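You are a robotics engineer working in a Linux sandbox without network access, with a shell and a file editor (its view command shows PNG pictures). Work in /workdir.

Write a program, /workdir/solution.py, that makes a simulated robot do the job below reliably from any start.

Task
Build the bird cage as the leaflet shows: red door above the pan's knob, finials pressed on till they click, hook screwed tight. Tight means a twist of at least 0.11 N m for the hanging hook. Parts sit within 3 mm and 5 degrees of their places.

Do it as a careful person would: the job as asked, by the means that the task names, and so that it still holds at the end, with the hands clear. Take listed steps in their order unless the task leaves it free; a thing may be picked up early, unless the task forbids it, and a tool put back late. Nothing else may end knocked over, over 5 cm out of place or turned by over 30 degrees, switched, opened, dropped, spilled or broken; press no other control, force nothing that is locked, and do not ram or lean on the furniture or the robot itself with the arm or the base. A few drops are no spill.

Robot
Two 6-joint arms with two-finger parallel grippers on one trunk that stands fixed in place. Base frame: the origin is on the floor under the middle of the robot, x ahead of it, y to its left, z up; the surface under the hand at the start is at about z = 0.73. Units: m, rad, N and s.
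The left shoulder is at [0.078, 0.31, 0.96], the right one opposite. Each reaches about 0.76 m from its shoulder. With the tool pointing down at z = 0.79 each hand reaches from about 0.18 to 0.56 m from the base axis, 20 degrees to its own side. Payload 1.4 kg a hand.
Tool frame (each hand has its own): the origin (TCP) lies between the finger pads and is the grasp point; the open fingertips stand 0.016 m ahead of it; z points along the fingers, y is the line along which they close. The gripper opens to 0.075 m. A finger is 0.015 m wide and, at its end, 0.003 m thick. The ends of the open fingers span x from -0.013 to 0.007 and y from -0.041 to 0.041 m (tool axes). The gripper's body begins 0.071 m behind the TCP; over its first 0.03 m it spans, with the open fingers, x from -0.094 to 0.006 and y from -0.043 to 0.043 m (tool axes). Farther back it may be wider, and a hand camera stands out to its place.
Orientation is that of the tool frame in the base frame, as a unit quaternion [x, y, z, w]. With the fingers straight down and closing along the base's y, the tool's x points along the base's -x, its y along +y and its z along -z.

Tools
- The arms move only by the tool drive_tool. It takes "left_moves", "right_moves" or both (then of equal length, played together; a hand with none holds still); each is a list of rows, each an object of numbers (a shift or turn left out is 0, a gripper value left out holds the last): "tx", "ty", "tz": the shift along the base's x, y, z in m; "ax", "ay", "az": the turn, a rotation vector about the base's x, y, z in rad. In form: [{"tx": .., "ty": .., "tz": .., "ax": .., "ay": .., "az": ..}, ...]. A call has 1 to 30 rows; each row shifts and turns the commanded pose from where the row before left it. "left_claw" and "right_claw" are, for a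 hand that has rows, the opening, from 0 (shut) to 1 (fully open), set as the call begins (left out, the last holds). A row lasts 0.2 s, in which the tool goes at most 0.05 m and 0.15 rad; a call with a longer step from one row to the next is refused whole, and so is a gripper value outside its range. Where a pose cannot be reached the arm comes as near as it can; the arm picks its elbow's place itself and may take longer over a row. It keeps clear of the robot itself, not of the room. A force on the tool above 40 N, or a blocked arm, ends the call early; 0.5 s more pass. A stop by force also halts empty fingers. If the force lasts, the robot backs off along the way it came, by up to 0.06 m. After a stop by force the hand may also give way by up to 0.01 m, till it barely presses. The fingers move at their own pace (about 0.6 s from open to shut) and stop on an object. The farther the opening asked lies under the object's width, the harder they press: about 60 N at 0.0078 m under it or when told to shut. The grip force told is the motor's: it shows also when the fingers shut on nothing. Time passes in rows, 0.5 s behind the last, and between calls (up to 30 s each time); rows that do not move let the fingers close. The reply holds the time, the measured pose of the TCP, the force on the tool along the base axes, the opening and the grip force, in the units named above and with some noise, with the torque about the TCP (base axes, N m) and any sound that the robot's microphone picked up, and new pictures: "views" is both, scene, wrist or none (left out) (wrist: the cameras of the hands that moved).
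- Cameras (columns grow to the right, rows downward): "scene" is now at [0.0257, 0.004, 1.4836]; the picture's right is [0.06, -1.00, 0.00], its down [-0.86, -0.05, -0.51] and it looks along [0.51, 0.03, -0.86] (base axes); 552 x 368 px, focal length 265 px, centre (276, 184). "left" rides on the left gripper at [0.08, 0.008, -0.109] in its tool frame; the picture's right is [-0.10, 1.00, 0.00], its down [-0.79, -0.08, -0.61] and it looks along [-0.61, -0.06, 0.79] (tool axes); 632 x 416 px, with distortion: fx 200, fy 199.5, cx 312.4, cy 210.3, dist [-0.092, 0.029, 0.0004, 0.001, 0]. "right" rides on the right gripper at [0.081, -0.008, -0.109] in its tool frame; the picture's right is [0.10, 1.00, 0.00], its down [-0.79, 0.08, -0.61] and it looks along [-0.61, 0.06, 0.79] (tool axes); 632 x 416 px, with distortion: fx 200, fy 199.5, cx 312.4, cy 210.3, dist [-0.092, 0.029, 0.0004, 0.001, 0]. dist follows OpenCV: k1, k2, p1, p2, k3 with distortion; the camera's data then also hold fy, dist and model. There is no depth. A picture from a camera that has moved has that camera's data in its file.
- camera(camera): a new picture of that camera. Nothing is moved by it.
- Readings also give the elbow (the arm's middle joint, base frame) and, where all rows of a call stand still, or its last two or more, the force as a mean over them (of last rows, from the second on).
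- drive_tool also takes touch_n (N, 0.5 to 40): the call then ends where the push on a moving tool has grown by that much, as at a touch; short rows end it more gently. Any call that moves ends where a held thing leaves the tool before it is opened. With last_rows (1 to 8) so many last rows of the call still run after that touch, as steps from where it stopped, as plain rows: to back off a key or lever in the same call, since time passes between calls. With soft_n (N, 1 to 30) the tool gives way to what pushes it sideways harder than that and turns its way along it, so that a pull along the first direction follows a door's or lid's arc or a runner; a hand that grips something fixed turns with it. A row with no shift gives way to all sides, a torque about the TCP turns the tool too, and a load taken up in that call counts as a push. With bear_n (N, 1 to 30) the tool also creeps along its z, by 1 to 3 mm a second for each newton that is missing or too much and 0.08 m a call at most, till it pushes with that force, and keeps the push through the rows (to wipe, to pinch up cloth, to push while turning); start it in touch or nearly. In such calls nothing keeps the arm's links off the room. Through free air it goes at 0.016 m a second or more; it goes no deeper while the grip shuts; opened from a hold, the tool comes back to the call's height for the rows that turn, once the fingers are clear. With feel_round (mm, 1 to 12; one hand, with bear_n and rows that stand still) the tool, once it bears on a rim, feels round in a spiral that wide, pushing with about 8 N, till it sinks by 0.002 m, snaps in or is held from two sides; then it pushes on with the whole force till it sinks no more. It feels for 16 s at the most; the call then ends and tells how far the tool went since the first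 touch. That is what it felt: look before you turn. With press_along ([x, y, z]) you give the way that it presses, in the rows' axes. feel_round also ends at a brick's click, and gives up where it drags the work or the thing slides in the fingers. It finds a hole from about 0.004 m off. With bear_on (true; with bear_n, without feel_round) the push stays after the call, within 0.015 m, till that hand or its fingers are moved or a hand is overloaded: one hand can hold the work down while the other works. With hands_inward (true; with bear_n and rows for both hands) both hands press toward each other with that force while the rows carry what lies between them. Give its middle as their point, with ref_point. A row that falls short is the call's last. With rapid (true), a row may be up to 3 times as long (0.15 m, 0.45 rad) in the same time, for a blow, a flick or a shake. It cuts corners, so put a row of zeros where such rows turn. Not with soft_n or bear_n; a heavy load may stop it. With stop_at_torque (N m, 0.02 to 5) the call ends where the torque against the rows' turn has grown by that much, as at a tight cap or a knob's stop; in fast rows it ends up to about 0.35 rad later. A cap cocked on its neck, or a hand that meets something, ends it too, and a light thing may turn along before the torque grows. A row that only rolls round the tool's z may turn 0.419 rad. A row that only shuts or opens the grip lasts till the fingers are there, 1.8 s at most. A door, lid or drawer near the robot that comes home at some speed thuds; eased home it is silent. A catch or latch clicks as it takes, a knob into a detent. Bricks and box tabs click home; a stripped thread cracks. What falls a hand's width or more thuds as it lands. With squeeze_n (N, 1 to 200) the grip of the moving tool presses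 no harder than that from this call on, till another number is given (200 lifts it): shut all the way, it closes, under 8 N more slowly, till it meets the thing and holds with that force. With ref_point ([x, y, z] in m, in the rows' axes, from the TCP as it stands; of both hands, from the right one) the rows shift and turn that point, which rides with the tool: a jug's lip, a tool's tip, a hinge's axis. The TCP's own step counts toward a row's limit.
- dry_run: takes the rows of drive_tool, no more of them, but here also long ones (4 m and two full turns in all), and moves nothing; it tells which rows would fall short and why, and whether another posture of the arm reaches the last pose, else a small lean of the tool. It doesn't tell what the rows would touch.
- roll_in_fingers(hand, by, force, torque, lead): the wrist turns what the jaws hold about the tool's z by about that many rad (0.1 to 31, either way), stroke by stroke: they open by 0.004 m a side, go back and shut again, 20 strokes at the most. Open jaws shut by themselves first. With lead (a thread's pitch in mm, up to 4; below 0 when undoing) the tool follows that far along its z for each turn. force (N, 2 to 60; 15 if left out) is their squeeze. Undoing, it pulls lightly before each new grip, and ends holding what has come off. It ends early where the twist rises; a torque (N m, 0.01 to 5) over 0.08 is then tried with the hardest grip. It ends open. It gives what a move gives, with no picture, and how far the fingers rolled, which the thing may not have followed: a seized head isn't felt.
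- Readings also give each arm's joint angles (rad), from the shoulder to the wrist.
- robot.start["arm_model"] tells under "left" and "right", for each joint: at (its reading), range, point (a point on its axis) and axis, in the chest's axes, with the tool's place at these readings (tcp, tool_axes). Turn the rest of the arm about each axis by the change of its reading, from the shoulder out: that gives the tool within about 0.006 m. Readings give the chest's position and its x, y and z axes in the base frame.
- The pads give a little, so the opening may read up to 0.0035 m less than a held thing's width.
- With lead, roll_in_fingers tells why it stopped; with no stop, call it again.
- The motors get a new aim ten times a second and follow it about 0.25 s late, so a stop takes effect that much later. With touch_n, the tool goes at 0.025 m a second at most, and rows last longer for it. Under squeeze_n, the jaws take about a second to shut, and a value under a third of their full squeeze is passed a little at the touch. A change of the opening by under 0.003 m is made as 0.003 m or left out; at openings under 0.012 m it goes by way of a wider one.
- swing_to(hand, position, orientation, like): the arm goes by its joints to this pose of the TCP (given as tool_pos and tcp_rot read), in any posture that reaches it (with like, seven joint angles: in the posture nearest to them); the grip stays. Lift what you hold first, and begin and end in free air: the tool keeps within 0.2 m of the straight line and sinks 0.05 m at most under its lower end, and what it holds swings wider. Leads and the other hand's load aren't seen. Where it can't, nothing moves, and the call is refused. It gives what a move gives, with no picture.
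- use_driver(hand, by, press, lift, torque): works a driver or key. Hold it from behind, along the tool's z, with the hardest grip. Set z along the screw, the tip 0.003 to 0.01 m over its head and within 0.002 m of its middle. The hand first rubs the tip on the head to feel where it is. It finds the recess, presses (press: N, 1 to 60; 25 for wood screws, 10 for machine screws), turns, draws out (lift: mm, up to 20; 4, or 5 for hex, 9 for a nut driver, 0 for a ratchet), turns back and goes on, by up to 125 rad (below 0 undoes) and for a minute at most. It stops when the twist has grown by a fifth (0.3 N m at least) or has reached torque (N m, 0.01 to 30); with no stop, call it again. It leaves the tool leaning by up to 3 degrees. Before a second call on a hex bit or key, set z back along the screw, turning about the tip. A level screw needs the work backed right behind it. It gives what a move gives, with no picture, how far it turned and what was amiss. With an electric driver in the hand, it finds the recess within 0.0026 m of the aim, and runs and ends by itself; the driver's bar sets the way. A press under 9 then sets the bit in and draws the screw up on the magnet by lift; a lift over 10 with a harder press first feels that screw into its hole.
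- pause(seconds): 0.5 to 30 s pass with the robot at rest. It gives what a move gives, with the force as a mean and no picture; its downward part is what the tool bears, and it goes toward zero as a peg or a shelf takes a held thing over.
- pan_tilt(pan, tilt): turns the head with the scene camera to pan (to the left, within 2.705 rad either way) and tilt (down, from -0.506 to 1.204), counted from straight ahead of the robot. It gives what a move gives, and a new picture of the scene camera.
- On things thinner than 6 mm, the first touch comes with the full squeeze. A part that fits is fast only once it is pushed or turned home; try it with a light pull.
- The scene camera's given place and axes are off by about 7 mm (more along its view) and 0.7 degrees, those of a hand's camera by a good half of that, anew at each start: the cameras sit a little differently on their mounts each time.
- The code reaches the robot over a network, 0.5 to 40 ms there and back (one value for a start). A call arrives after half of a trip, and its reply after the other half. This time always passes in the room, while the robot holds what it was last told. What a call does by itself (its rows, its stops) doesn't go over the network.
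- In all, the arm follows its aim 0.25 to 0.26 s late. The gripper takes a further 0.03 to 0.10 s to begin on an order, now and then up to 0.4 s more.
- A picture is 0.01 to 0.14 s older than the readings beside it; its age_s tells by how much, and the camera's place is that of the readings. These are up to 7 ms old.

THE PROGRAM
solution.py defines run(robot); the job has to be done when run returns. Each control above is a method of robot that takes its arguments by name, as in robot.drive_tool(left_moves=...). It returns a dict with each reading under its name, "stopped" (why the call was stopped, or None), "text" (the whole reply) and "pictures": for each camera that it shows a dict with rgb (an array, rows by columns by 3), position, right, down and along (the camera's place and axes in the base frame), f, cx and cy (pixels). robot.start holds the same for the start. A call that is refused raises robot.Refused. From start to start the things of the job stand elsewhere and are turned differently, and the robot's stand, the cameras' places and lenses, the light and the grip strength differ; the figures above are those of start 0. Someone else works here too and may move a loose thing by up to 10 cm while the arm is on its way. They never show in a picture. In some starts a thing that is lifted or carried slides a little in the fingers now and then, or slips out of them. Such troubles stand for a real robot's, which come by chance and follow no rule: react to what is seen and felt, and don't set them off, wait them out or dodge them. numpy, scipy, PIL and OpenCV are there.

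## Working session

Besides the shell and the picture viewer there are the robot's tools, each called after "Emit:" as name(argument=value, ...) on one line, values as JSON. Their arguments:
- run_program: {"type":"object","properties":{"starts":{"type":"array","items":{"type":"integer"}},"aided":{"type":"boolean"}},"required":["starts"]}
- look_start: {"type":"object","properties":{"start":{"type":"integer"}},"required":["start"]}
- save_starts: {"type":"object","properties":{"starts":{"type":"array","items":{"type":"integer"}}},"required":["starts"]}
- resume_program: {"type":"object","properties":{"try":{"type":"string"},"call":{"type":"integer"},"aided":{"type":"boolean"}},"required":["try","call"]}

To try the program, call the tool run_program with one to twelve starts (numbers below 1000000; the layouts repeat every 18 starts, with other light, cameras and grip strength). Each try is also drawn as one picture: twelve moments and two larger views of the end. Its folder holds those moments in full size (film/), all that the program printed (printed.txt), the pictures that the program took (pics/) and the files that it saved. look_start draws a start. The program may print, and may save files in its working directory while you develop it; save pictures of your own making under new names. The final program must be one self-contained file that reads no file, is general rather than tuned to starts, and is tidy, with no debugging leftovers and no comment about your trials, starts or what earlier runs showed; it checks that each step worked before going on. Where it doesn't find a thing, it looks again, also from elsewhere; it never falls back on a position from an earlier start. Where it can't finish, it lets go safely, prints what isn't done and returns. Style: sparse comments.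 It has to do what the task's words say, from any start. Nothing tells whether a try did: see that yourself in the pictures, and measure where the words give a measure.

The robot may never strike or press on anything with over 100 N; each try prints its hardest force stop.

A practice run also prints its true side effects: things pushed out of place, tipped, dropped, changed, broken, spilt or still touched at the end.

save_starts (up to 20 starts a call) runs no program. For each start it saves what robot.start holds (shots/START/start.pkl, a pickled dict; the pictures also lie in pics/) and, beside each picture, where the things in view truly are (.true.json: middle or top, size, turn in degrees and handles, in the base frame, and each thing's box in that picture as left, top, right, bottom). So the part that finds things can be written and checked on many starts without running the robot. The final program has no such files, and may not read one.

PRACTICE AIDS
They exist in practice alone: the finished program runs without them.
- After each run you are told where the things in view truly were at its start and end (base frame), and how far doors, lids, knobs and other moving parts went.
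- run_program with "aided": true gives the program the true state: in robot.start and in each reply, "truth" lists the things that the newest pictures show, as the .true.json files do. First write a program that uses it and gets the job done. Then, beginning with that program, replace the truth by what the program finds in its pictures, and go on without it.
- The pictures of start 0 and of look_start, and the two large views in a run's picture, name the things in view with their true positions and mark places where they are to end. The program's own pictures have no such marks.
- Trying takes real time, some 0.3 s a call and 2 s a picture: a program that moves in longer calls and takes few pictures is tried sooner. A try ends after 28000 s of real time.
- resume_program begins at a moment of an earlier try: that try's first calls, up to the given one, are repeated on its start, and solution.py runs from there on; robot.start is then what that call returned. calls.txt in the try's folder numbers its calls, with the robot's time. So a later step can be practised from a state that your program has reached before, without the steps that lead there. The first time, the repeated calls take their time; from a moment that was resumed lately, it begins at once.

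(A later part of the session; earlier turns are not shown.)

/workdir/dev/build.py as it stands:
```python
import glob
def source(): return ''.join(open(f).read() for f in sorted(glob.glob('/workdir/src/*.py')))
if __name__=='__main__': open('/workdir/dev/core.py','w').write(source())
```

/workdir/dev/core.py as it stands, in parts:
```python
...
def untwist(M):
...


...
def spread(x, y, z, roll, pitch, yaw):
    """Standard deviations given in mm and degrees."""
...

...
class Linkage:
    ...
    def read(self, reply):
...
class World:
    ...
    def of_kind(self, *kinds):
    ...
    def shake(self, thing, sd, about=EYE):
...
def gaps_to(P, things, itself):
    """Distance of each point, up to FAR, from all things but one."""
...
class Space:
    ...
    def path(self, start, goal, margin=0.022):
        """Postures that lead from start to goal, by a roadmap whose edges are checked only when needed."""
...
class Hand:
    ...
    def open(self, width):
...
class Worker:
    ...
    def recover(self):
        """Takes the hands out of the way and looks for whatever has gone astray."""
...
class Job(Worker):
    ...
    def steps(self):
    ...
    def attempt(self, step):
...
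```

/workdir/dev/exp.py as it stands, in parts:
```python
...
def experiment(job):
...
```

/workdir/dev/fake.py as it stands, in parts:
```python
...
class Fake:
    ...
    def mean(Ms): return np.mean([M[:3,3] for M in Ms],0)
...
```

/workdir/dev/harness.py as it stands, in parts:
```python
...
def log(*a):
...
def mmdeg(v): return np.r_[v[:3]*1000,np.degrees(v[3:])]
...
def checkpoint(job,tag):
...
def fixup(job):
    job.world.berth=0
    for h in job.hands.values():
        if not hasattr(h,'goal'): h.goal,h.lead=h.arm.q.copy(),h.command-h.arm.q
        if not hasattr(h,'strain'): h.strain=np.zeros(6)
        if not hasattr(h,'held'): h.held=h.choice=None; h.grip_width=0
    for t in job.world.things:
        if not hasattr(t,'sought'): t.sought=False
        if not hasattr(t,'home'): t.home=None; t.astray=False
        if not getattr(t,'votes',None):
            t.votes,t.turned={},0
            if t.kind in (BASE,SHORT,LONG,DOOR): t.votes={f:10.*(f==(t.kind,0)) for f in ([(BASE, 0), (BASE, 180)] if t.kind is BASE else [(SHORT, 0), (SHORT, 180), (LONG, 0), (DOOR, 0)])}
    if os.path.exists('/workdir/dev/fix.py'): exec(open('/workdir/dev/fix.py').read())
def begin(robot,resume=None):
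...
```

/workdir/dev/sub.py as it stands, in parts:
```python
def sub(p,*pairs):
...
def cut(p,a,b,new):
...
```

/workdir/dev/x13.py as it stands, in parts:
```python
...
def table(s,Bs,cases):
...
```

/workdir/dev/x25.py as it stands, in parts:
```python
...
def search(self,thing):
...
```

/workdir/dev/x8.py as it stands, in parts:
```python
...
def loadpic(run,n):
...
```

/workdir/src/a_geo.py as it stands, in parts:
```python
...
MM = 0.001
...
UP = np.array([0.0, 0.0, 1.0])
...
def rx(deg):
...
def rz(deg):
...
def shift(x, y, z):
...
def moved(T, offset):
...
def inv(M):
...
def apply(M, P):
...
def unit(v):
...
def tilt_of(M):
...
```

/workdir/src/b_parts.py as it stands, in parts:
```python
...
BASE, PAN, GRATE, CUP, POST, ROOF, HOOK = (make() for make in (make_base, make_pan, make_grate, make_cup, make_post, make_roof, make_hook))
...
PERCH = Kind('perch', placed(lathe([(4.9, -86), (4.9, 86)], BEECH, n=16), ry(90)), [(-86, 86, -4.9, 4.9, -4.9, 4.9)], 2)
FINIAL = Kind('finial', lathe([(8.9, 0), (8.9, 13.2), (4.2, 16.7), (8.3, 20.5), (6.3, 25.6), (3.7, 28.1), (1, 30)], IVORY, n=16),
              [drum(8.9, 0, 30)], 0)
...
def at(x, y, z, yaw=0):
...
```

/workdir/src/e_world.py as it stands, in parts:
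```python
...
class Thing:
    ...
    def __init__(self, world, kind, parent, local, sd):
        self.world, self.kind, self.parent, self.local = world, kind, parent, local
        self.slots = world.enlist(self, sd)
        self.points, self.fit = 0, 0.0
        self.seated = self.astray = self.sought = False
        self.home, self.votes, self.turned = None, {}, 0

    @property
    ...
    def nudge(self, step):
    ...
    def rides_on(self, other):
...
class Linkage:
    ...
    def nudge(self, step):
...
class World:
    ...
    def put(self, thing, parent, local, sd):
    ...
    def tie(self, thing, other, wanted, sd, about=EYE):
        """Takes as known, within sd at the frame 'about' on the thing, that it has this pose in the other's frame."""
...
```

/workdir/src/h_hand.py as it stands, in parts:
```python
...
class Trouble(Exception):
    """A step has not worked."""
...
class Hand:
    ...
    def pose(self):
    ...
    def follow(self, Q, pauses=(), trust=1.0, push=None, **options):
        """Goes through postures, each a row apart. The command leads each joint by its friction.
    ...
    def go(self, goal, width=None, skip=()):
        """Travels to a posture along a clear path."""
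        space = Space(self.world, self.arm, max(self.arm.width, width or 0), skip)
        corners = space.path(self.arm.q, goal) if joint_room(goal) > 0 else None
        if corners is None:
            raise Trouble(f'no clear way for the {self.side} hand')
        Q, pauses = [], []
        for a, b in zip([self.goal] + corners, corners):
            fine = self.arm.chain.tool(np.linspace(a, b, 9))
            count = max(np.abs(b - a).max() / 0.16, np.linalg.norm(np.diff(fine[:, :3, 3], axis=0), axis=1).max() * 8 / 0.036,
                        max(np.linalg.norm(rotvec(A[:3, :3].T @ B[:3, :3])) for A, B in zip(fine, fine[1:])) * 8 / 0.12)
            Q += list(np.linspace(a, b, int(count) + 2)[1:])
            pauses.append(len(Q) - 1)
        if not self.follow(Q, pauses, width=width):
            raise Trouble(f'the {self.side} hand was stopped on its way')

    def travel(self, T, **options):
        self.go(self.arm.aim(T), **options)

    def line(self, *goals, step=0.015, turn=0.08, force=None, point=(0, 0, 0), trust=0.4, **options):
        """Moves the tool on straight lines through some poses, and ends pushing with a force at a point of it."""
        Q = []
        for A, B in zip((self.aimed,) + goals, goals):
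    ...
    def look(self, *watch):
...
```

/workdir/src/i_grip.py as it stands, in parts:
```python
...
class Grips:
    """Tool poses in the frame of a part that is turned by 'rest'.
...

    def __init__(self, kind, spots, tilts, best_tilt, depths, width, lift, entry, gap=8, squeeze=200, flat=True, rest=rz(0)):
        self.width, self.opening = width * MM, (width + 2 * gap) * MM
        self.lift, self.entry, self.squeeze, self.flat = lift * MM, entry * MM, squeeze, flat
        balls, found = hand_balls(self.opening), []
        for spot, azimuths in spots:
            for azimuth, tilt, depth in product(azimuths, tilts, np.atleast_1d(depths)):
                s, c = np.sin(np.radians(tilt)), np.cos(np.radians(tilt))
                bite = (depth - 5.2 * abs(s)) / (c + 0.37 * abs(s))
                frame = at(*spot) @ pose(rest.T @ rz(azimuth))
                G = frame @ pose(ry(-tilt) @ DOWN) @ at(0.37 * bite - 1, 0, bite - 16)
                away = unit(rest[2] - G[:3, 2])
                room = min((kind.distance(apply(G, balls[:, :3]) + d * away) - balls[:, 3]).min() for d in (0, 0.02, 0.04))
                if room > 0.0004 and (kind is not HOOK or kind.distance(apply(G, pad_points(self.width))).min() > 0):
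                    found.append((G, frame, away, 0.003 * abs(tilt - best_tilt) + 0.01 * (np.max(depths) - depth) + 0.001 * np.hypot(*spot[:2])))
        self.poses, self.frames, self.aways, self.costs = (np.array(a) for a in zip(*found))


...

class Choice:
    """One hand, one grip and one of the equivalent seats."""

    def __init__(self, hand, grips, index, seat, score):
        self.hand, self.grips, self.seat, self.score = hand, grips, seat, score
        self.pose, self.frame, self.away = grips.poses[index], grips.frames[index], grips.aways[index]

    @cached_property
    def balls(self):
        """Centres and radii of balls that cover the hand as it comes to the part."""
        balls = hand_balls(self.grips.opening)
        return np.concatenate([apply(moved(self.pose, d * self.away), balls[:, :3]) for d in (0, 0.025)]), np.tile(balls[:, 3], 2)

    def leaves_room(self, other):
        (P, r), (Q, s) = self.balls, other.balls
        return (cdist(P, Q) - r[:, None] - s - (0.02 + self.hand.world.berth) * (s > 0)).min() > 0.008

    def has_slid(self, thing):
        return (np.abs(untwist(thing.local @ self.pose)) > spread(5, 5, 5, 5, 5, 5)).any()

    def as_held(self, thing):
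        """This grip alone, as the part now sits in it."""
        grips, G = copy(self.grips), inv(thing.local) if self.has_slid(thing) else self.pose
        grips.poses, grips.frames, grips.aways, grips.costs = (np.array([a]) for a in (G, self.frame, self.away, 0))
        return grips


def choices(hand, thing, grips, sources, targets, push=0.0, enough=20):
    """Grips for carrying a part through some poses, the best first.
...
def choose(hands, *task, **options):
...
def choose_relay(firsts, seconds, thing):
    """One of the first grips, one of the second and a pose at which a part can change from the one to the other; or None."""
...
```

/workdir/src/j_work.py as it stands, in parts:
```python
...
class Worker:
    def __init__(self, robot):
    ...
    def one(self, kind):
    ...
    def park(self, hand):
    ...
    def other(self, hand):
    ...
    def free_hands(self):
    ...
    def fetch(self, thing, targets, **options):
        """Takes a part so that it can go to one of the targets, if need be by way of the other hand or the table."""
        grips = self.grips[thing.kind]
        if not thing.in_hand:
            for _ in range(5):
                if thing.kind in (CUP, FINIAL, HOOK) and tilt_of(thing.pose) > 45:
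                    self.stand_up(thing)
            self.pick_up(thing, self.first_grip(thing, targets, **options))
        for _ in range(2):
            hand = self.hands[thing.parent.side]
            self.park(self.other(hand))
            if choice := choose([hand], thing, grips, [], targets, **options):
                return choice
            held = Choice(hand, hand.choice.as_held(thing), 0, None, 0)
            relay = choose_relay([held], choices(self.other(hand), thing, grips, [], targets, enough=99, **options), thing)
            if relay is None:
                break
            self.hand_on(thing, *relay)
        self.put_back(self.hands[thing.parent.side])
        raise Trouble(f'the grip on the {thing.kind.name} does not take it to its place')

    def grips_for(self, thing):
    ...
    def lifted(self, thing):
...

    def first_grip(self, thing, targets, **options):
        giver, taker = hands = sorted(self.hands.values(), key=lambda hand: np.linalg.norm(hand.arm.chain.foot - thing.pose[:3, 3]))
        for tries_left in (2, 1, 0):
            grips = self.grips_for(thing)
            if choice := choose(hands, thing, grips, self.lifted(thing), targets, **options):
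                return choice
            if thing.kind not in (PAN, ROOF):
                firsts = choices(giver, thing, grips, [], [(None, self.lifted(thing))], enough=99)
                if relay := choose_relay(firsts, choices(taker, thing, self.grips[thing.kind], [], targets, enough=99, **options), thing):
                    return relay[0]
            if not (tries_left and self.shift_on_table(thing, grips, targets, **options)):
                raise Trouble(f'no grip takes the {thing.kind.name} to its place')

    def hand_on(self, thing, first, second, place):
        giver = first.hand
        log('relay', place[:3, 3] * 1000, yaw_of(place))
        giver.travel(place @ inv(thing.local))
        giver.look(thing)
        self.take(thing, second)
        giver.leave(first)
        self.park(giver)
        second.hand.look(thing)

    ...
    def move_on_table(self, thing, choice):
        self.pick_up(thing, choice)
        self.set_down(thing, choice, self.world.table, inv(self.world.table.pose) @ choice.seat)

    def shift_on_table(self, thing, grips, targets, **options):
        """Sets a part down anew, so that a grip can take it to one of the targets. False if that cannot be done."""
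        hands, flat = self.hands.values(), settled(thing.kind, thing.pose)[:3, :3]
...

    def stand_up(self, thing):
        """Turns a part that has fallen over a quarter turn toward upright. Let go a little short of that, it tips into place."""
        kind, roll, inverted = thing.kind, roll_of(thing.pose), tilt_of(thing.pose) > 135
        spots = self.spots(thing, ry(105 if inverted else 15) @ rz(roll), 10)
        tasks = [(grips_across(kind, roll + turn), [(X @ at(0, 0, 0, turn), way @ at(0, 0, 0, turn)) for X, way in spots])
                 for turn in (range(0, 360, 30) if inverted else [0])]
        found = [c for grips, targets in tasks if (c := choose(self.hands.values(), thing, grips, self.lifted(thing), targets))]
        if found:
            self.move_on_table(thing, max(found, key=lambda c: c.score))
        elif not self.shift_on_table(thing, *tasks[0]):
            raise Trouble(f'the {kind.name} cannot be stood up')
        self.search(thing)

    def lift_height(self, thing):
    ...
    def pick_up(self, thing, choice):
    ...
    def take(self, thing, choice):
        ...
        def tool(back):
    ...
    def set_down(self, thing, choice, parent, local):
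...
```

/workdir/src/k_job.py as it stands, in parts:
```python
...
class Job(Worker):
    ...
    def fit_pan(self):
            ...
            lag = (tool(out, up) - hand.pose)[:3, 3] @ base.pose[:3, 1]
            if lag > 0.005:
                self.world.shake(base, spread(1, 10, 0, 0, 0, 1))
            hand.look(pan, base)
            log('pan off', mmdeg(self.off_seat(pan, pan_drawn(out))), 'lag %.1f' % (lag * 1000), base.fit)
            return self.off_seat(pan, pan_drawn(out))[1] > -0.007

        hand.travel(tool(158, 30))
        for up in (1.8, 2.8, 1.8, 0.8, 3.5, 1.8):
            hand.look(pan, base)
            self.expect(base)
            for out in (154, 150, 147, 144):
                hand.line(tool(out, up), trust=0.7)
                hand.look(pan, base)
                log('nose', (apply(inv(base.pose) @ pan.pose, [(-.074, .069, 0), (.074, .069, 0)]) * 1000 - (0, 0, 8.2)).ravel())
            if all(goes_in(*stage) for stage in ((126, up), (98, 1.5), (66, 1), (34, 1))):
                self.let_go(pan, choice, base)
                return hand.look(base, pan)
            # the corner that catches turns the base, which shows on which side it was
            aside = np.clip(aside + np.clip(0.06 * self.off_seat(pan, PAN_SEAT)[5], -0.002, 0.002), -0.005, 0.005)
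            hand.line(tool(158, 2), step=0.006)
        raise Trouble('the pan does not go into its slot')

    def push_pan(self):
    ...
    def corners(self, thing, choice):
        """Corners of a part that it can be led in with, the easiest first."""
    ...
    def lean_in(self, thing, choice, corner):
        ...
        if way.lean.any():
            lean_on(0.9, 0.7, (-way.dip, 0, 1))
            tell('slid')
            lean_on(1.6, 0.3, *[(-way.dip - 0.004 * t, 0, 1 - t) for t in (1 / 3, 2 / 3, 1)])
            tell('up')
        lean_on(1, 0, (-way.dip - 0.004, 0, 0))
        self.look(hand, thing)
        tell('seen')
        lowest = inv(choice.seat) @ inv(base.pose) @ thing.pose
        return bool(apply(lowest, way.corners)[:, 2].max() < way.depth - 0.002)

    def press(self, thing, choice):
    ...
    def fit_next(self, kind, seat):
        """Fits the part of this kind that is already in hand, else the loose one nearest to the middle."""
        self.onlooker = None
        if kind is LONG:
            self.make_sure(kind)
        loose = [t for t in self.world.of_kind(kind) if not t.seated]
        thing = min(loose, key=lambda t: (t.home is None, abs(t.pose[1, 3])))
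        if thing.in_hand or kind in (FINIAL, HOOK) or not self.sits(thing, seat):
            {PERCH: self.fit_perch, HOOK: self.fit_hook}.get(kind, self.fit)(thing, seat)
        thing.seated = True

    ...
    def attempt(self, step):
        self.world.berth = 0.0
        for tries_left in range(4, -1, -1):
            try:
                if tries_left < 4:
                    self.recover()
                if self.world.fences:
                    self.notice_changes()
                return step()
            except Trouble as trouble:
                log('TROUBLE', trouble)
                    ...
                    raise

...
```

View /workdir/v/a.png

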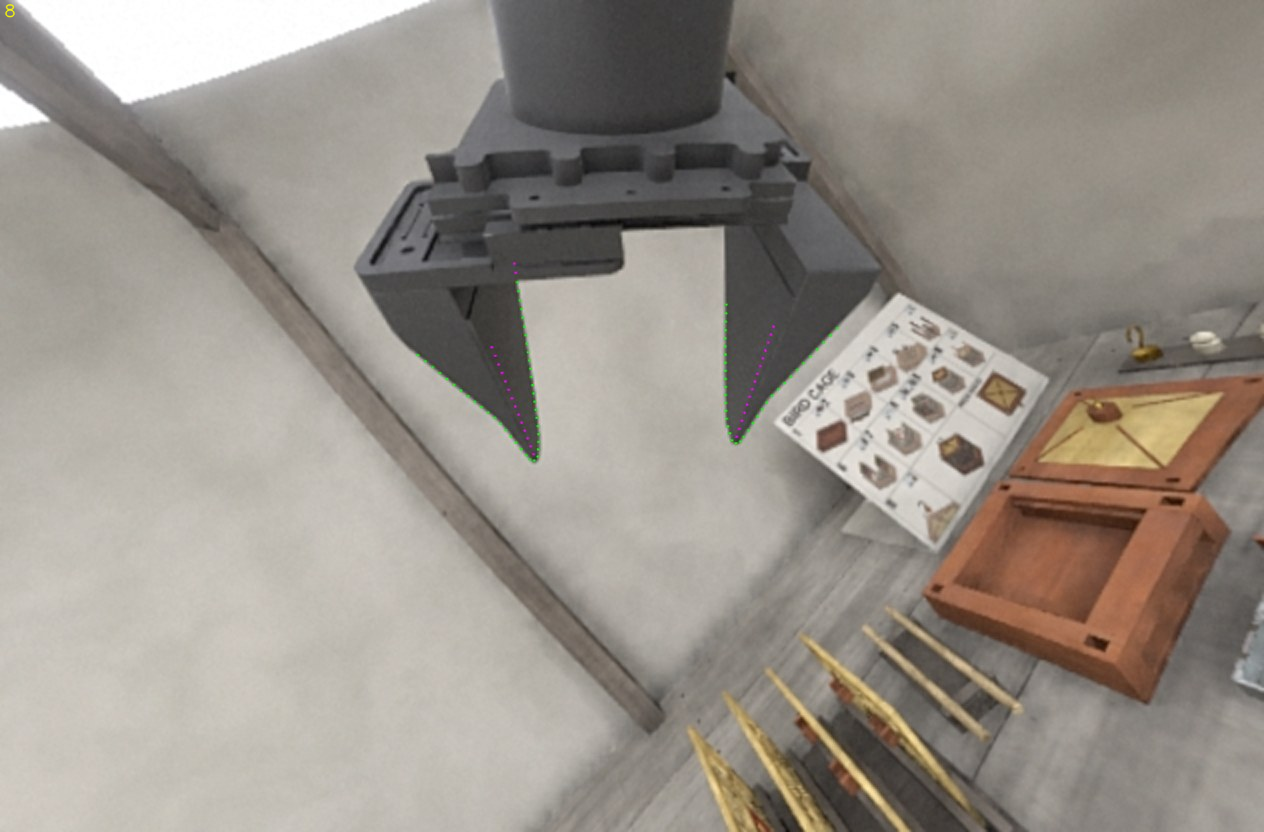

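```bash
cd /workdir/dev && cat x8.py | head -20; cat > x26.py <<'EOF'
from x8 import *
run=sys.argv[1]
ns=sorted(int(os.path.basename(f)[:-4]) for f in glob.glob(f'/workdir/runs/{run}/ov/*.pkl'))
first=None
for n in [n for n in ns if n in eval(sys.argv[2])]:
    w,pic,watch=loadpic(run,n)[:3]
    M=w.cameras['left'].local
    if first is None: first=M
    c=w.cameras['left']
    print(n,pic.camera,mmdeg(untwist(inv(first)@M)),mmdeg(np.sqrt(np.diag(w.cov)[c.slots])).round(2).tolist(),pic.f,'table',mmdeg(untwist(w.table.local)))
EOF
OMP_NUM_THREADS=1 python3 x26.py 026_start77 "[8,14,17,19,21,24,28,30,34,36,38,44,46,96,194,225,338,346,353,523]"
```

```text
import sys; sys.path.insert(0,'/workdir/dev')
from dry import *
def loadpic(run,n):
    w,cam,data,watch=Load.loads(pickle.load(open(f'/workdir/runs/{run}/ov/{n}.pkl','rb'))); return w,Picture(cam,data),watch
def tint(w,pic,thing):
    mesh=thing.kind.mesh; view=inv(w.camera_pose(pic))
    marks=mesh.quads[np.isin(mesh.stuff,(RED,WOOD))]
    if not len(marks): return 0,0
    P=apply(view@thing.pose,marks.reshape(-1,3)); xy=P[:,:2]/np.maximum(P[:,2:],.01); low,high=np.clip((xy.min(0),xy.max(0)),-1.6,1.6)
    xy=np.stack(np.meshgrid(*(np.arange(a,b,1.5/pic.f[0]) for a,b in zip(low,high))),-1).reshape(-1,2)
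    _,body,stuff,_=cast(xy,w.bodies(pic)); uv=pic.bend(xy); k=(body==w.things.index(thing))&np.isin(stuff,(RED,WOOD))&pic.inside(uv)
    if not k.any(): return 0,0
    l=likeness(tones(pic.sample(uv[k])),stuff[k]); return k.sum(),l.mean()
if __name__=='__main__':
  for run in sys.argv[1].split():
    print(run)
    for f in sorted(int(os.path.basename(f)[:-4]) for f in glob.glob(f'/workdir/runs/{run}/ov/*.pkl')):
        w,pic,watch=loadpic(run,f)
        if not(f<23 or any(t.kind is RACK for t in watch)): continue
        L=[t for t in w.of_kind(LONG,DOOR) if not t.seated]
8 left [0. 0. 0. 0. 0. 0.] [2.5, 2.5, 4.2, 0.4, 0.4, 0.4] [200.  199.5] table [  0.   0. 730.   0.   0.   0.]
14 right [ -1.6  -1.9 -11.9   0.1  -0.1   0.2] [1.02, 0.89, 1.3, 0.35, 0.35, 0.3] [200.  199.5] table [  0.   0. 730.   0.   0.   0.]
17 left [ -1.2  -1.7 -12.3   0.1  -0.2   0.3] [0.97, 0.8, 0.98, 0.33, 0.34, 0.26] [200.  199.5] table [  0.    0.  728.9  -0.    0.   -0. ]
19 right [ -1.3  -1.8 -12.4   0.1  -0.2   0.3] [0.96, 0.75, 0.82, 0.32, 0.33, 0.24] [200.  199.5] table [ -0.    0.  728.2   0.    0.   -0. ]
21 left [ -1.4  -1.7 -12.7   0.1  -0.1   0.3] [0.94, 0.7, 0.71, 0.3, 0.32, 0.22] [200.  199.5] table [ -0.    0.  728.8   0.    0.1  -0. ]
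24 right [ -1.5  -1.7 -12.9   0.1  -0.1   0.3] [0.93, 0.67, 0.63, 0.29, 0.32, 0.21] [200.  199.5] table [ -0.    0.  728.3  -0.    0.1   0. ]
28 left [ -1.5  -1.7 -12.9   0.1  -0.1   0.3] [0.93, 0.67, 0.63, 0.29, 0.32, 0.21] [200.  199.5] table [ -0.    0.  728.3  -0.    0.1   0. ]
30 left [ -1.5  -2.  -12.8  -0.   -0.1   0.3] [0.81, 0.56, 0.61, 0.23, 0.28, 0.2] [200.  199.5] table [  0.    0.  729.4  -0.    0.1   0. ]
34 left [ -1.5  -2.  -12.8  -0.   -0.1   0.3] [0.74, 0.54, 0.61, 0.22, 0.26, 0.19] [200.  199.5] table [  0.    0.  729.6  -0.    0.1   0. ]
36 left [ -1.8  -2.  -12.7  -0.   -0.    0.3] [0.54, 0.53, 0.6, 0.22, 0.2, 0.16] [200.  199.5] table [  0.    0.  729.6  -0.    0.1   0. ]
38 left [ -1.6  -1.8 -12.6   0.1  -0.1   0.2] [0.45, 0.47, 0.57, 0.2, 0.16, 0.15] [200.  199.5] table [  0.    0.  730.2  -0.    0.2   0. ]
44 left [ -1.9  -1.8 -12.5   0.1  -0.    0.2] [0.39, 0.44, 0.55, 0.18, 0.15, 0.14] [200.  199.5] table [  0.    0.  729.7  -0.    0.2   0. ]
46 left [ -1.9  -1.8 -12.5   0.1  -0.    0.2] [0.38, 0.43, 0.55, 0.18, 0.14, 0.13] [200.  199.5] table [  0.    0.  729.6  -0.    0.2   0. ]
96 left [ -2.3  -1.6 -12.    0.3   0.2   0.1] [0.31, 0.35, 0.51, 0.15, 0.12, 0.12] [200.  199.5] table [  0.    0.  729.3   0.    0.2  -0. ]
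194 left [ -2.9  -1.6 -11.6   0.3   0.4  -0.1] [0.28, 0.29, 0.47, 0.13, 0.11, 0.11] [200.  199.5] table [  0.    0.  729.3   0.1   0.2  -0. ]
225 left [ -3.   -1.6 -11.4   0.3   0.4  -0.1] [0.27, 0.27, 0.46, 0.12, 0.11, 0.1] [200.  199.5] table [  0.   -0.  729.8   0.1   0.2  -0. ]
338 left [ -2.9  -1.5 -11.5   0.3   0.4  -0. ] [0.24, 0.23, 0.37, 0.1, 0.1, 0.09] [200.  199.5] table [  0.   -0.  731.7  -0.    0.4   0. ]
346 left [ -3.   -1.6 -11.7   0.3   0.4  -0. ] [0.23, 0.22, 0.33, 0.09, 0.09, 0.09] [200.  199.5] table [  0.   -0.  731.9  -0.    0.4   0. ]
353 left [ -3.   -1.6 -11.8   0.3   0.4  -0. ] [0.23, 0.21, 0.33, 0.09, 0.09, 0.09] [200.  199.5] table [  0.   -0.  732.1  -0.    0.4   0. ]
523 left [ -2.8  -1.6 -12.1   0.3   0.4   0. ] [0.22, 0.17, 0.29, 0.07, 0.09, 0.08] [200.  199.5] table [  0.   -0.  732.4   0.    0.4  -0. ]
```

```bash
cd /workdir/dev && cat > x27.py <<'EOF'
from x8 import *
core.log=lambda *a:None; harness.log=lambda *a:None
def test(run,n,sd):
    w,pic,watch=loadpic(run,n); t=[t for t in w.things if t.in_hand][0]; L=t.local.copy()
    if sd is not None: w.shake(t,sd,inv(t.local))
    harness._see(w,pic,watch)
    b=w.of_kind(BASE)[0]
    low=(inv(b.pose)@t.pose)[:3,3]*1000
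    return '%s fit %.2f %s low %s'%(t.kind.name,t.fit,mmdeg(untwist(t.local@inv(L))),low)
for a in sys.argv[1:]:
    run,n=a.split(':')
    print(a); 
    for sd in (None,spread(2,.3,2,.3,2,.3),spread(4,.5,4,1,4,1)): print('   ',test(run,int(n),sd))
EOF
OMP_NUM_THREADS=1 python3 x27.py 026_start77:34 026_start77:36 026_start77:48 026_start77:344 026_start77:346 026_start77:353 026_start77:396; cat /tmp/a25_[01].txt | grep -c .
```

```text
026_start77:34
    pan fit 0.82 [ 0.7  0.2  0.   0.  -0.1 -0. ] low [   9.4 -187.1   39.7]
    pan fit 0.83 [ 0.9  0.2  0.1 -0.  -0.1 -0. ] low [   9.4 -187.3   39.6]
    pan fit 0.83 [ 0.9  0.3  0.1 -0.  -0.1 -0. ] low [   9.4 -187.3   39.6]
026_start77:36
    pan fit 0.68 [-0.   0.1  0.3  0.1 -0.   0. ] low [  -4.2 -175.3   36.4]
    pan fit 0.76 [ 0.3  0.1  0.9  0.1 -1.4 -0. ] low [  -3.9 -175.3   34.8]
    pan fit 0.76 [ 0.3  0.2  0.9  0.1 -1.5 -0. ] low [  -3.8 -175.3   34.7]
026_start77:48
    pan fit 0.70 [ 0. -0.  0. -0. -0. -0.] low [  -2.5 -169.2    9.1]
    pan fit 0.79 [ 0.1 -0.   0.4  0.  -1.1 -0.1] low [  -2.1 -169.3    7.9]
    pan fit 0.79 [ 0.1  0.   0.3  0.1 -1.1 -0.2] low [  -2.2 -169.3    7.9]
026_start77:344
    post fit 0.74 [-0.2 -0.1 -0.1  0.2 -0.2 -0.2] low [-308.6  -81.5   53.5]
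    post fit 0.74 [-0.  -0.1 -0.5  0.2 -0.3 -0.2] low [-308.5  -81.4   53.8]
    post fit 0.74 [ 0.3 -0.1 -1.2  0.2 -0.6 -0.2] low [-308.4  -81.4   54. ]
026_start77:346
    post fit 0.72 [-0.1 -0.   0.1 -0.1 -0.4  0. ] low [83.5 71.2 74.3]
    post fit 0.76 [-0.5 -0.1  0.2 -0.1 -1.   0.1] low [85.4 71.3 74.5]
    post fit 0.76 [-0.2 -0.1  0.5 -0.2 -1.4  0. ] low [86.2 71.4 74.1]
026_start77:353
    post fit 0.71 [-0.1 -0.   0.  -0.  -0.1 -0. ] low [94.8 73.1 50.8]
    post fit 0.72 [-0.  -0.   0.2 -0.  -1.3 -0. ] low [97.5 73.1 50.8]
    post fit 0.73 [ 0.9 -0.   0.7 -0.1 -2.3 -0.1] low [99.2 73.  49.9]
026_start77:396
89Traceback (most recent call last):
  File "/workdir/dev/x27.py", line 13, in <module>
    for sd in (None,spread(2,.3,2,.3,2,.3),spread(4,.5,4,1,4,1)): print('   ',test(run,int(n),sd))
                                                                              ~~~~^^^^^^^^^^^^^^^
  File "/workdir/dev/x27.py", line 4, in test
    w,pic,watch=loadpic(run,n); t=[t for t in w.things if t.in_hand][0]; L=t.local.copy()
                ~~~~~~~^^^^^^^
  File "/workdir/dev/x8.py", line 4, in loadpic
    w,cam,data,watch=Load.loads(pickle.load(open(f'/workdir/runs/{run}/ov/{n}.pkl','rb'))); return w,Picture(cam,data),watch
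                                            ~~~~^^^^^^^^^^^^^^^^^^^^^^^^^^^^^^^^^^^^^^^^
FileNotFoundError: [Errno 2] No such file or directory: '/workdir/runs/026_start77/ov/396.pkl'
```

```bash
cd /workdir/dev && cat > x28.py <<'EOF'
from x8 import *
core.log=lambda *a:None; harness.log=lambda *a:None
from collections import defaultdict
R=defaultdict(list)
def test(run,n,sd):
    w,pic,watch=loadpic(run,n); t=[t for t in w.things if t.in_hand][0]
    if sd is not None: w.shake(t,sd,inv(t.local))
    harness._see(w,pic,watch)
    return t.kind.name,t.fit,inv(w.of_kind(BASE)[0].pose)@t.pose
for f in sorted(glob.glob('/workdir/runs/026_start7[2-68]/trace.txt'))+sorted(glob.glob('/workdir/runs/026_start8[0-3]/trace.txt')):
    run=f.split('/')[3]; L=open(f).read().split('\n')
    for i,l in enumerate(L):
        if 'checkpoint hover' in l:
            j=i
            while 'see' not in L[j] or not re.search('(grate|cup|post|panel|roof|finial|hook):',L[j]): j-=1
            k=j
            while k>j-12:
                k-=1
                if 'panel:' in L[j] and 'see' in L[k] and 'panel:' in L[k]: j=k; break
            n=int(L[j][1:].split(']')[0])
            try: a,b=test(run,n,None),test(run,n,spread(.8,0,.8,0,1.5,0))
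            except Exception as e: continue
            d=mmdeg(untwist(inv(a[2])@b[2])); R[a[0]].append((np.linalg.norm(d[:3]),np.linalg.norm(d[3:]),b[1]-a[1]))
for k,v in R.items():
    v=np.array(v); print(k,len(v),'shift pct50/90/max',np.percentile(v[:,0],(50,90,100)).round(1),'turn',np.percentile(v[:,1],(50,90,100)).round(1),'dfit of worst3',v[np.argsort(-v[:,0])[:3],2].round(2).tolist())
EOF
OMP_NUM_THREADS=1 python3 x28.py; cat /tmp/bash_jobs.1000/2948f39aad51/stdout
```

```text
grate 10 shift pct50/90/max [0.1 0.2 0.2] turn [0.  0.2 0.2] dfit of worst3 [0.0, 0.0, 0.0]
cup 21 shift pct50/90/max [0.2 0.3 0.5] turn [0.2 0.4 0.8] dfit of worst3 [0.01, 0.03, 0.01]
post 40 shift pct50/90/max [0.1 0.3 1. ] turn [0.1 0.1 0.3] dfit of worst3 [0.01, -0.0, 0.0]
short panel 20 shift pct50/90/max [0.1 0.5 1.5] turn [0.1 0.2 0.6] dfit of worst3 [0.02, -0.0, -0.0]
plain panel 9 shift pct50/90/max [0.1 0.6 0.7] turn [0.1 0.3 0.7] dfit of worst3 [0.04, 0.01, 0.0]
door panel 9 shift pct50/90/max [0.4 0.6 0.7] turn [0.1 0.2 0.2] dfit of worst3 [-0.0, 0.01, 0.0]
roof 9 shift pct50/90/max [0.  0.1 0.1] turn [0.  0.1 0.1] dfit of worst3 [0.0, -0.0, -0.0]
finial 36 shift pct50/90/max [0.1 0.1 0.2] turn [0.  0.1 0.2] dfit of worst3 [0.03, 0.01, 0.0]
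hook 9 shift pct50/90/max [0.1 0.1 0.1] turn [0.1 0.2 0.3] dfit of worst3 [-0.0, 0.01, 0.0]
FINIAL ok 34 of 36
PERCH ok 26 of 36
POST ok 32 of 36
PERCH 8 0 [447  44] t0 (6, 'perch rest') FAIL no grip takes the perch to its place 32s
PERCH 14 0 [582 147] t0 (3, 'perch rest') FAIL no grip takes the perch to its place 11s
PERCH 16 0 [460  72] t0 (6, 'base') FAIL no grip takes the perch to its place 28s
PERCH 16 1 [438  72] t0 (1, 'base') FAIL no grip takes the perch to its place 23s
POST 6 0 [385 136] t90 (7, 'post block') FAIL no grip takes the post to its place 23s
POST 8 1 [218 223] t90 (4, 'post block') FAIL no grip takes the post to its place 32s
FINIAL 9 0 [ 458 -423] t90 (2, 'strip') FAIL the finial cannot be stood up 13s
FINIAL 13 1 [ 441 -358] t90 (5, 'strip') FAIL the finial cannot be stood up 9s
PERCH 1 0 [417 176] t0 (1, 'base') FAIL no grip takes the perch to its place 31s
PERCH 1 1 [341 177] t0 (7, 'perch rest') FAIL no grip takes the perch to its place 37s
PERCH 5 1 [472 169] t0 (4, 'base') FAIL no grip takes the perch to its place 20s
PERCH 13 0 [381 217] t0 (2, 'base') FAIL no grip takes the perch to its place 31s
PERCH 15 0 [685 160] t0 (5, 'perch rest') FAIL no grip takes the perch to its place 8s
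PERCH 15 1 [697 119] t0 (1, 'perch rest') FAIL no grip takes the perch to its place 7s
POST 15 0 [414 188] t90 (5, 'rack') FAIL no grip takes the post to its place 62s
POST 15 1 [403 157] t90 (3, 'post block') FAIL no grip takes the post to its place 28s
```

```bash
cd /workdir && cp -r src src_bak_026 && cat src/a_geo.py | grep -n "^def \|^[A-Z_]* = " | cut -c1-110 && sed -n 183,204p src/b_parts.py && cat > /tmp/e2.py <<'EOF'
import sys; sys.path.insert(0,'/workdir/dev')
from sub import *
sub('h_hand.py',
"""        if not self.follow(Q, pauses, width=width):
            raise Trouble(f'the {self.side} hand was stopped on its way')
""",
"""        if not self.follow(Q, pauses, width=width):
            raise Trouble(f'the {self.side} hand was stopped on its way')
        self.doubt_grip()

    def doubt_grip(self, times=1):
        \"\"\"Allows for a held part having crept between the pads.\"\"\"
        if self.held:
            self.world.shake(self.held, times * spread(0.8, 0, 0.8, 0, 1.5, 0), inv(self.held.local))
""")
sub('k_job.py',
"""        for up in (1.8, 2.8, 1.8, 0.8, 3.5, 1.8):
""",
"""        for up in (1.8, 3.3, 0.3, 1.8, -1.5, 5):
""",
"""            hand.line(tool(158, 2), step=0.006)
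""",
"""            hand.line(tool(158, 2), step=0.006)
            hand.doubt_grip(2)
""",
"""        lowest = inv(choice.seat) @ inv(base.pose) @ thing.pose
        return bool(apply(lowest, way.corners)[:, 2].max() < way.depth - 0.002)
""",
"""        heights = apply(inv(base.pose @ choice.seat) @ thing.pose, way.corners)[:, 2] - way.depth
        if heights.max() < -0.002:
            return True
        # it has come down on the rim, which tells its height better than a picture does
        hand.doubt_grip(2)
        if heights.min() > 0:
            lowest = shift(*way.corners[heights.argmin()])
            self.world.tie(thing, base, shift(0, 0, -heights.min()) @ inv(base.pose) @ thing.pose, spread(99, 99, 1, 99, 99, 99), lowest)
        return False
""",
"""        thing = min(loose, key=lambda t: (t.home is None, abs(t.pose[1, 3])))
""",
"""        thing = min(loose, key=lambda t: (not (t.in_hand or t.rides_on(self.one(BASE))), t.stuck, t.home is None, abs(t.pose[1, 3])))
""",
"""        \"\"\"Fits the part of this kind that is already in hand, else the loose one nearest to the middle.\"\"\"
""",
"""        \"\"\"Fits the part of this kind that is under way, else the loose one nearest to the middle. One that is boxed in comes last.\"\"\"
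""",
"""        for tries_left in range(4, -1, -1):
            try:
                if tries_left < 4:
""",
"""        for tries_left in range(6, -1, -1):
            try:
                if tries_left < 6:
""")
sub('e_world.py',
"""        self.home, self.votes, self.turned = None, {}, 0
""",
"""        self.home, self.votes, self.turned, self.stuck = None, {}, 0, 0
""")
sub('i_grip.py',
"""    def __init__(self, kind, spots, tilts, best_tilt, depths, width, lift, entry, gap=8, squeeze=200, flat=True, rest=rz(0)):
""",
"""    def __init__(self, kind, spots, tilts, best_tilt, depths, width, lift, entry, gap=8, squeeze=200, flat=True, rest=rz(0), rolls=(0,)):
""",
"""            for azimuth, tilt, depth in product(azimuths, tilts, np.atleast_1d(depths)):
""",
"""            for azimuth, tilt, roll, depth in product(azimuths, tilts, rolls, np.atleast_1d(depths)):
""",
"""                frame = at(*spot) @ pose(rest.T @ rz(azimuth))
""",
"""                frame = at(*spot) @ pose(rest.T @ rz(azimuth) @ rx(roll))
""",
"""        self.poses, self.frames, self.aways, self.costs = (np.array(a) for a in zip(*found))
""",
"""        self.poses, self.frames, self.aways, self.costs = (np.array(a) for a in zip(*found))
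""",
"""class Choice:
""",
"""def pushes(thing):
    \"\"\"Ways to push a lying part along or across itself: poses of the shut hand, and for some strokes their shift and the part's way.\"\"\"
    X, P = thing.pose, apply(thing.pose, thing.kind.points)
    middle, sizes, heading = cv2.minAreaRect(P[:, :2].astype(np.float32))
    for quarter in range(4):
        frame = pose(rz(heading + 90 * quarter), (*middle, P[:, 2].min() + 0.25 * np.ptp(P[:, 2])))
        deep, wide = np.roll(sizes, quarter) / 2
        for side in (-1, 0, 1) if wide > 4 * deep else [0]:
            spots = apply(inv(X) @ frame, [(-deep - gap, 0.75 * side * wide, 0) for gap in (0.009, 0.02)]) / MM
            poke = Grips(thing.kind, [(spot, range(0, 360, 30)) for spot in spots], (-15, 5, 25, 45), 15, 0, 0, 0, 0, gap=0,
                         rest=X[:3, :3], rolls=(-40, -20, 0, 20, 40))
            pivot = frame @ shift(0, -0.45 * side * wide, 0)
            for stroke in (0.025, 0.05, 0.08):
                ways = [pose(rz(-side * np.degrees(np.arctan(d / 1.2 / wide))), (d * (not side), 0, 0)) for d in np.linspace(0, stroke, 5)]
                yield poke, (stroke + 0.008) * frame[:3, 0], [pivot @ M @ inv(pivot) @ X for M in ways]


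class Choice:
""")
sub('j_work.py',
"""        if not thing.in_hand:
            for _ in range(5):
                if thing.kind in (CUP, FINIAL, HOOK) and tilt_of(thing.pose) > 45:
                    self.stand_up(thing)
            self.pick_up(thing, self.first_grip(thing, targets, **options))
        for _ in range(2):
""",
"""        for moves_left in range(8, -1, -1):
            if thing.in_hand:
                break
            if not moves_left:
                raise Trouble(f'the {thing.kind.name} does not come to lie handy')
            if thing.kind in (CUP, FINIAL, HOOK) and tilt_of(thing.pose) > 45:
                self.stand_up(thing)
            elif choice := self.first_grip(thing, targets, **options):
                self.pick_up(thing, choice)
            else:
                self.make_handy(thing, self.grips_for(thing), targets, **options)
        for _ in range(2):
""")
cut('j_work.py',"    def first_grip(","    def hand_on(",
"""    def first_grip(self, thing, targets, **options):
        giver, taker = hands = sorted(self.hands.values(), key=lambda hand: np.linalg.norm(hand.arm.chain.foot - thing.pose[:3, 3]))
        grips = self.grips_for(thing)
        choice = choose(hands, thing, grips, self.lifted(thing), targets, **options)
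        if choice or thing.kind in (PAN, ROOF):
            return choice
        firsts = choices(giver, thing, grips, [], [(None, self.lifted(thing))], enough=99)
        relay = choose_relay(firsts, choices(taker, thing, self.grips[thing.kind], [], targets, enough=99, **options), thing)
        return relay and relay[0]

""")
sub('j_work.py',
"""    def stand_up(self, thing):
""",
"""    def nudge(self, thing):
        \"\"\"Pushes a part over the table with shut fingers, to where it is easier to take. False if no hand can.\"\"\"
        world, hands, grips, found = self.world, self.free_hands(), self.grips_for(thing), []
        for poke, stroke, way in pushes(thing):
            P = [apply(X, thing.kind.points) for X in way]
            gaps = np.array([gaps_to(points, world.things, thing) for points in P])
            if gaps.min() < min(gaps[0].min(), 0) - 0.001 or P[-1][:, 0].min() < min(self.front, P[0][:, 0].min() - 0.005):
                continue
            if push := choose(hands, thing, poke, way[:1], [(way[-1], [moved(way[0], t * stroke) for t in (1, 0.5)])], enough=8):
                grip = choose(hands, thing, grips, [], [(None, [way[-1], moved(way[-1], grips.lift * UP)])], enough=8)
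                found.append(((grip.score if grip else -1) + 10 * gaps[-1].mean() + 0.3 * push.score, push, stroke))
        if not found:
            return False
        _, push, stroke = max(found, key=lambda f: f[0])
        log('nudge', round(_, 2), push.hand.side, stroke * 1000, round(push.score, 2))
        hand = push.hand
        self.park(self.other(hand))
        hand.travel(thing.pose @ moved(push.pose, 0.04 * push.away), width=0)
        for back in (0.02, 0):
            hand.look(thing)
            start = thing.pose @ moved(push.pose, back * push.away)
            hand.line(start, step=0.005, touch_n=5)
        hand.line(moved(start, stroke), step=0.005, touch_n=6)
        hand.line(moved(hand.pose, 0.04 * thing.pose[:3, :3] @ push.away - 0.004 * unit(stroke)), step=0.008)
        world.put(thing, world.table, inv(world.table.pose) @ push.seat, spread(10, 10, 10, 0, 0, 0))
        self.search(thing)
        return True

    def make_handy(self, thing, grips, targets, **options):
        \"\"\"For a part that no grip takes to its place. It is pushed only after the others of its kind have had their turn.\"\"\"
        if not self.shift_on_table(thing, grips, targets, **options):
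            thing.stuck += 1
            if thing.stuck == 1 or thing.parent is not self.world.table or not self.nudge(thing):
                raise Trouble(f'no grip takes the {thing.kind.name} to its place')

    def stand_up(self, thing):
""",
"""        if found:
            self.move_on_table(thing, max(found, key=lambda c: c.score))
        elif not self.shift_on_table(thing, *tasks[0]):
            raise Trouble(f'the {kind.name} cannot be stood up')
        self.search(thing)
""",
"""        if not found:
            return self.make_handy(thing, *tasks[0])
        self.move_on_table(thing, max(found, key=lambda c: c.score))
""",
"""        self.set_down(thing, choice, self.world.table, inv(self.world.table.pose) @ choice.seat)
""",
"""        self.set_down(thing, choice, self.world.table, inv(self.world.table.pose) @ choice.seat)
        if thing.kind in (CUP, FINIAL, HOOK, PERCH):
            self.search(thing)
""")
EOF
python3 /tmp/e2.py; sed -i "s/        if not hasattr(t,'sought'): t.sought=False/        if not hasattr(t,'sought'): t.sought=False\n        if not hasattr(t,'stuck'): t.stuck=0/" dev/harness.py; python3 dev/build.py
```

```text
16:MM = 0.001
17:EYE = np.eye(4)
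18:UP = np.array([0.0, 0.0, 1.0])
19:DOWN = np.diag([-1.0, 1.0, -1.0])
24:def rot(v):
28:def rotvec(R):
32:def rx(deg):
36:def ry(deg):
40:def rz(deg):
44:def pose(R=None, p=(0, 0, 0)):
52:def shift(x, y, z):
56:def moved(T, offset):
62:def inv(M):
66:def apply(M, P):
70:def twist(v):
74:def untwist(M):
78:def skew(v):
82:def adjoint(M):
89:def unit(v):
94:def bounds(P):
98:def yaw_of(M):
102:def tilt_of(M):
106:def roll_of(M):
110:def wrap(deg, period=360):
114:def between(A, B, t):
123:def loft(rings, stuff, closed=True):
136:def rect(x0, x1, y0, y1, z):
141:def box(x0, x1, y0, y1, z0, z1, stuff):
145:def lathe(profile, stuff, at=(0, 0), n=20, closed=True):
150:def placed(solids, R=None, p=(0, 0, 0)):
155:def rod(a, b, r, stuff, n=6):


def make_finger(side):
    rings = FINGER_RINGS if side > 0 else FINGER_RINGS[:, ::-1] * (1, -1, 1)
    triangles = [([q[0], q[i], q[i + 1], q[i + 1]], s) for q, s in loft(rings, BLACK)[0] for i in (1, 2)]
    return Mesh([triangles], box(-60, 13, 0, side * 25, -73, -49, BLACK))


FINGER_MESHES = [make_finger(s) for s in SIGNS]
PALM_MESH = Mesh([], boxes([(-94, 8, -46, 46, -84, -70), (-50, 12, -24, 24, -75, -57)], BLACK)
                 + lathe([(33, -200), (33, -80)], BLACK, (-44.5, 0), n=10))
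LINK_MESH = Mesh([], lathe([(55, -40), (55, 290)], ANY, n=8))


def pad_points(width):
    """Points (m) close together on the inner faces of the fingers."""
    z, a, b = np.array(FINGER_SECTIONS)[:, :3].T
    spans = [(np.interp(h, z, a), np.interp(h, z, b), h) for h in np.arange(-51, 0, 7)]
    return np.array([(x, s * (width / MM / 2 + 0.6), h) for low, high, h in spans for x in np.linspace(low, high, 7) for s in SIGNS]) * MM


@cache
```

```bash
cd /workdir/dev && export OMP_NUM_THREADS=1 && cat /tmp/a25_cuphook.txt /tmp/a25.txt | grep FAIL | awk '{print $1,$2,$3}' > /tmp/fails.txt; cat > f25.sh <<'EOF'
cd /workdir/dev; export OMP_NUM_THREADS=1; python3 -c "import dry"
cat $1 | xargs -P2 -L1 sh -c 'python3 x25.py $0 "[$1]" "[$2]" 2>&1 | tail -3' | cut -c1-170
EOF
time timeout 570 bash f25.sh /tmp/fails.txt
```

```text
HOOK 10 1 [ 584 -417] t90 (3, 'strip') ok 7s nudge r-0.19 r-0.07 r0.09
HOOK 8 0 [ 445 -462] t90 (2, 'strip') ok 7s nudge r-0.15 r0.09
HOOK 12 1 [ 519 -393] t90 (6, 'strip') ok 6s nudge r-0.06 r0.09
HOOK 7 0 [ 507 -291] t90 (20, 'strip') ok 24s r0.04 r-0.09 nudge nudge nudge r0.09
CUP 3 1 [ 256 -395] t85 (40, 'base') FAIL no grip takes the cup to its place 33s nudge nudge nudge nudge
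HOOK 11 1 [ 452 -401] t90 (6, 'strip') ok 8s nudge r0.04 r-0.06 r0.07
HOOK 13 0 [ 545 -344] t90 (3, 'strip') ok 7s nudge r-0.11 r-0.06 r0.04
HOOK 15 0 [ 603 -436] t90 (18, 'strip') ok 4s nudge r-0.23 r0.09
HOOK 17 1 [ 632 -308] t90 (2, 'strip') ok 6s nudge r0.0 r-0.06 l0.09
HOOK 17 0 [ 556 -191] t90 (40, 'base') ok 15s r-0.0 r-0.13 nudge r-0.0
PERCH 14 0 [582 147] t0 (3, 'perch rest') ok 10s l0.19 nudge l-0.1
PERCH 8 0 [447  44] t0 (6, 'perch rest') ok 24s r0.12 nudge l-0.55 l-0.11
PERCH 16 0 [460  72] t0 (6, 'base') ok 23s l0.18 nudge l-0.44 l-0.07
POST 6 0 [385 136] t90 (7, 'post block') ok 21s r0.24 l0.24 l0.24 nudge l0.04 relay
POST 8 1 [218 223] t90 (4, 'post block') ok 26s r0.24 r0.24 nudge nudge l0.05
FINIAL 9 0 [ 458 -423] t90 (2, 'strip') ok 10s r-0.04 r-0.1 r-0.02 nudge r-0.12 r-0.17 r-0.04
PERCH 16 1 [438  72] t0 (1, 'base') ok 84s nudge nudge nudge nudge nudge l-0.27 relay
FINIAL 13 1 [ 441 -358] t90 (5, 'strip') ok 13s r-0.26 r-0.03 nudge nudge nudge r-0.44 r-0.18 l-0.09
PERCH 1 0 [417 176] t0 (1, 'base') ok 21s l0.2 nudge l-0.57 l-0.07
PERCH 1 1 [341 177] t0 (7, 'perch rest') ok 21s nudge l-0.07
PERCH 5 1 [472 169] t0 (4, 'base') ok 15s nudge l-0.07
PERCH 15 0 [685 160] t0 (5, 'perch rest') ok 6s l0.03 nudge l-0.21
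PERCH 15 1 [697 119] t0 (1, 'perch rest') ok 6s nudge l-0.48 l-0.1
PERCH 13 0 [381 217] t0 (2, 'base') ok 32s l0.2 nudge nudge l-0.72
POST 15 0 [414 188] t90 (5, 'rack') ok 13s r0.24 l0.24 l0.24 l-0.23
POST 15 1 [403 157] t90 (3, 'post block') ok 18s l0.24 l0.24 nudge l-0.08
real	4m9.225s
user	7m57.199s
sys	0m1.651s
```

```bash
cd /workdir && cat > solution.py <<'EOF'
import sys
sys.path.insert(0,'/workdir/dev')
from harness import *
CFG=eval(open('/workdir/dev/cfg.txt').read())
def run(robot):
    job=begin(robot,CFG.get('resume'))
    try:
        if CFG.get('exp'):
            exec(open('/workdir/dev/exp.py').read(),globals()); return experiment(job)
        if CFG.get('resume') and any(t.astray for t in job.world.things): job.recover()
        for k,(name,step) in enumerate(job.steps()):
            if k<getattr(job,'k',0): continue
            if k>=CFG.get('stop',99): break
            job.k=k; job.attempt(step); job.k=k+1; checkpoint(job,f'step {k} done')
    except Exception:
        log(traceback.format_exc()); print(traceback.format_exc()[-200:])
EOF
cp solution.py dev/wrapper.py; echo "dict(resume=('026_start82',404),stop=16)" > dev/cfg.txt; python3 dev/build.py
```

```text
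(no output)
```

Emit:
resume_program(try="026_start82", call=404, aided=true)

```text
start 82: the program ran to its end; ended at 707 s after 40 calls; force stops 0; side effects: none; picture: runs/027_start82/film.png
truly, at the start (base frame, m): cage base middle [0.542, -0.02, 0.753], turned -90.0 degrees; sliding pan middle [0.363, -0.012, 0.739], turned 1.0 degrees; floor grate middle [0.357, -0.216, 0.739], turned 73.0 degrees; feed cup middle [0.377, -0.512, 0.745], turned 5.0 degrees; feed cup middle [0.536, -0.515, 0.745], turned 11.0 degrees; grooved post middle [0.297, 0.298, 0.832], turned -87.0 degrees; grooved post middle [0.299, 0.246, 0.832], turned -87.0 degrees; grooved post middle [0.302, 0.194, 0.832], turned -87.0 degrees; grooved post middle [0.305, 0.142, 0.832], turned -87.0 degrees; door panel middle [0.509, 0.388, 0.807], turned 11.0 degrees; plain long panel middle [0.519, 0.337, 0.807], turned 11.0 degrees; short panel middle [0.528, 0.292, 0.807], turned 11.0 degrees; short panel middle [0.538, 0.241, 0.807], turned 11.0 degrees; perch middle [0.596, 0.161, 0.751], turned -85.0 degrees; perch middle [0.599, 0.121, 0.751], turned -85.0 degrees; cage roof middle [0.557, -0.27, 0.759], turned -89.0 degrees
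truly, at the end (base frame, m): cage base middle [0.364, -0.067, 0.753], turned -101.0 degrees; sliding pan middle [0.339, -0.064, 0.747], turned -101.0 degrees; floor grate middle [0.364, -0.068, 0.776], turned 79.0 degrees; feed cup middle [0.357, -0.108, 0.79], turned 86.0 degrees; feed cup middle [0.373, -0.028, 0.79], turned -162.0 degrees; grooved post middle [0.312, 0.034, 0.84], turned -101.0 degrees; grooved post middle [0.278, -0.142, 0.84], turned -101.0 degrees; grooved post middle [0.449, 0.008, 0.84], turned 170.0 degrees; grooved post middle [0.415, -0.168, 0.84], turned 169.0 degrees; short panel middle [0.347, -0.149, 0.845], turned -11.0 degrees; short panel middle [0.379, 0.016, 0.845], turned 169.0 degrees; perch middle [0.335, -0.061, 0.867], turned 169.0 degrees; perch middle [0.39, -0.071, 0.867], turned 169.0 degrees; cage roof middle [0.557, -0.27, 0.759], turned -89.0 degrees; finial middle [0.425, -0.426, 0.753], turned -93.0 degrees; finial middle [0.467, -0.428, 0.753], turned -93.0 degrees
```

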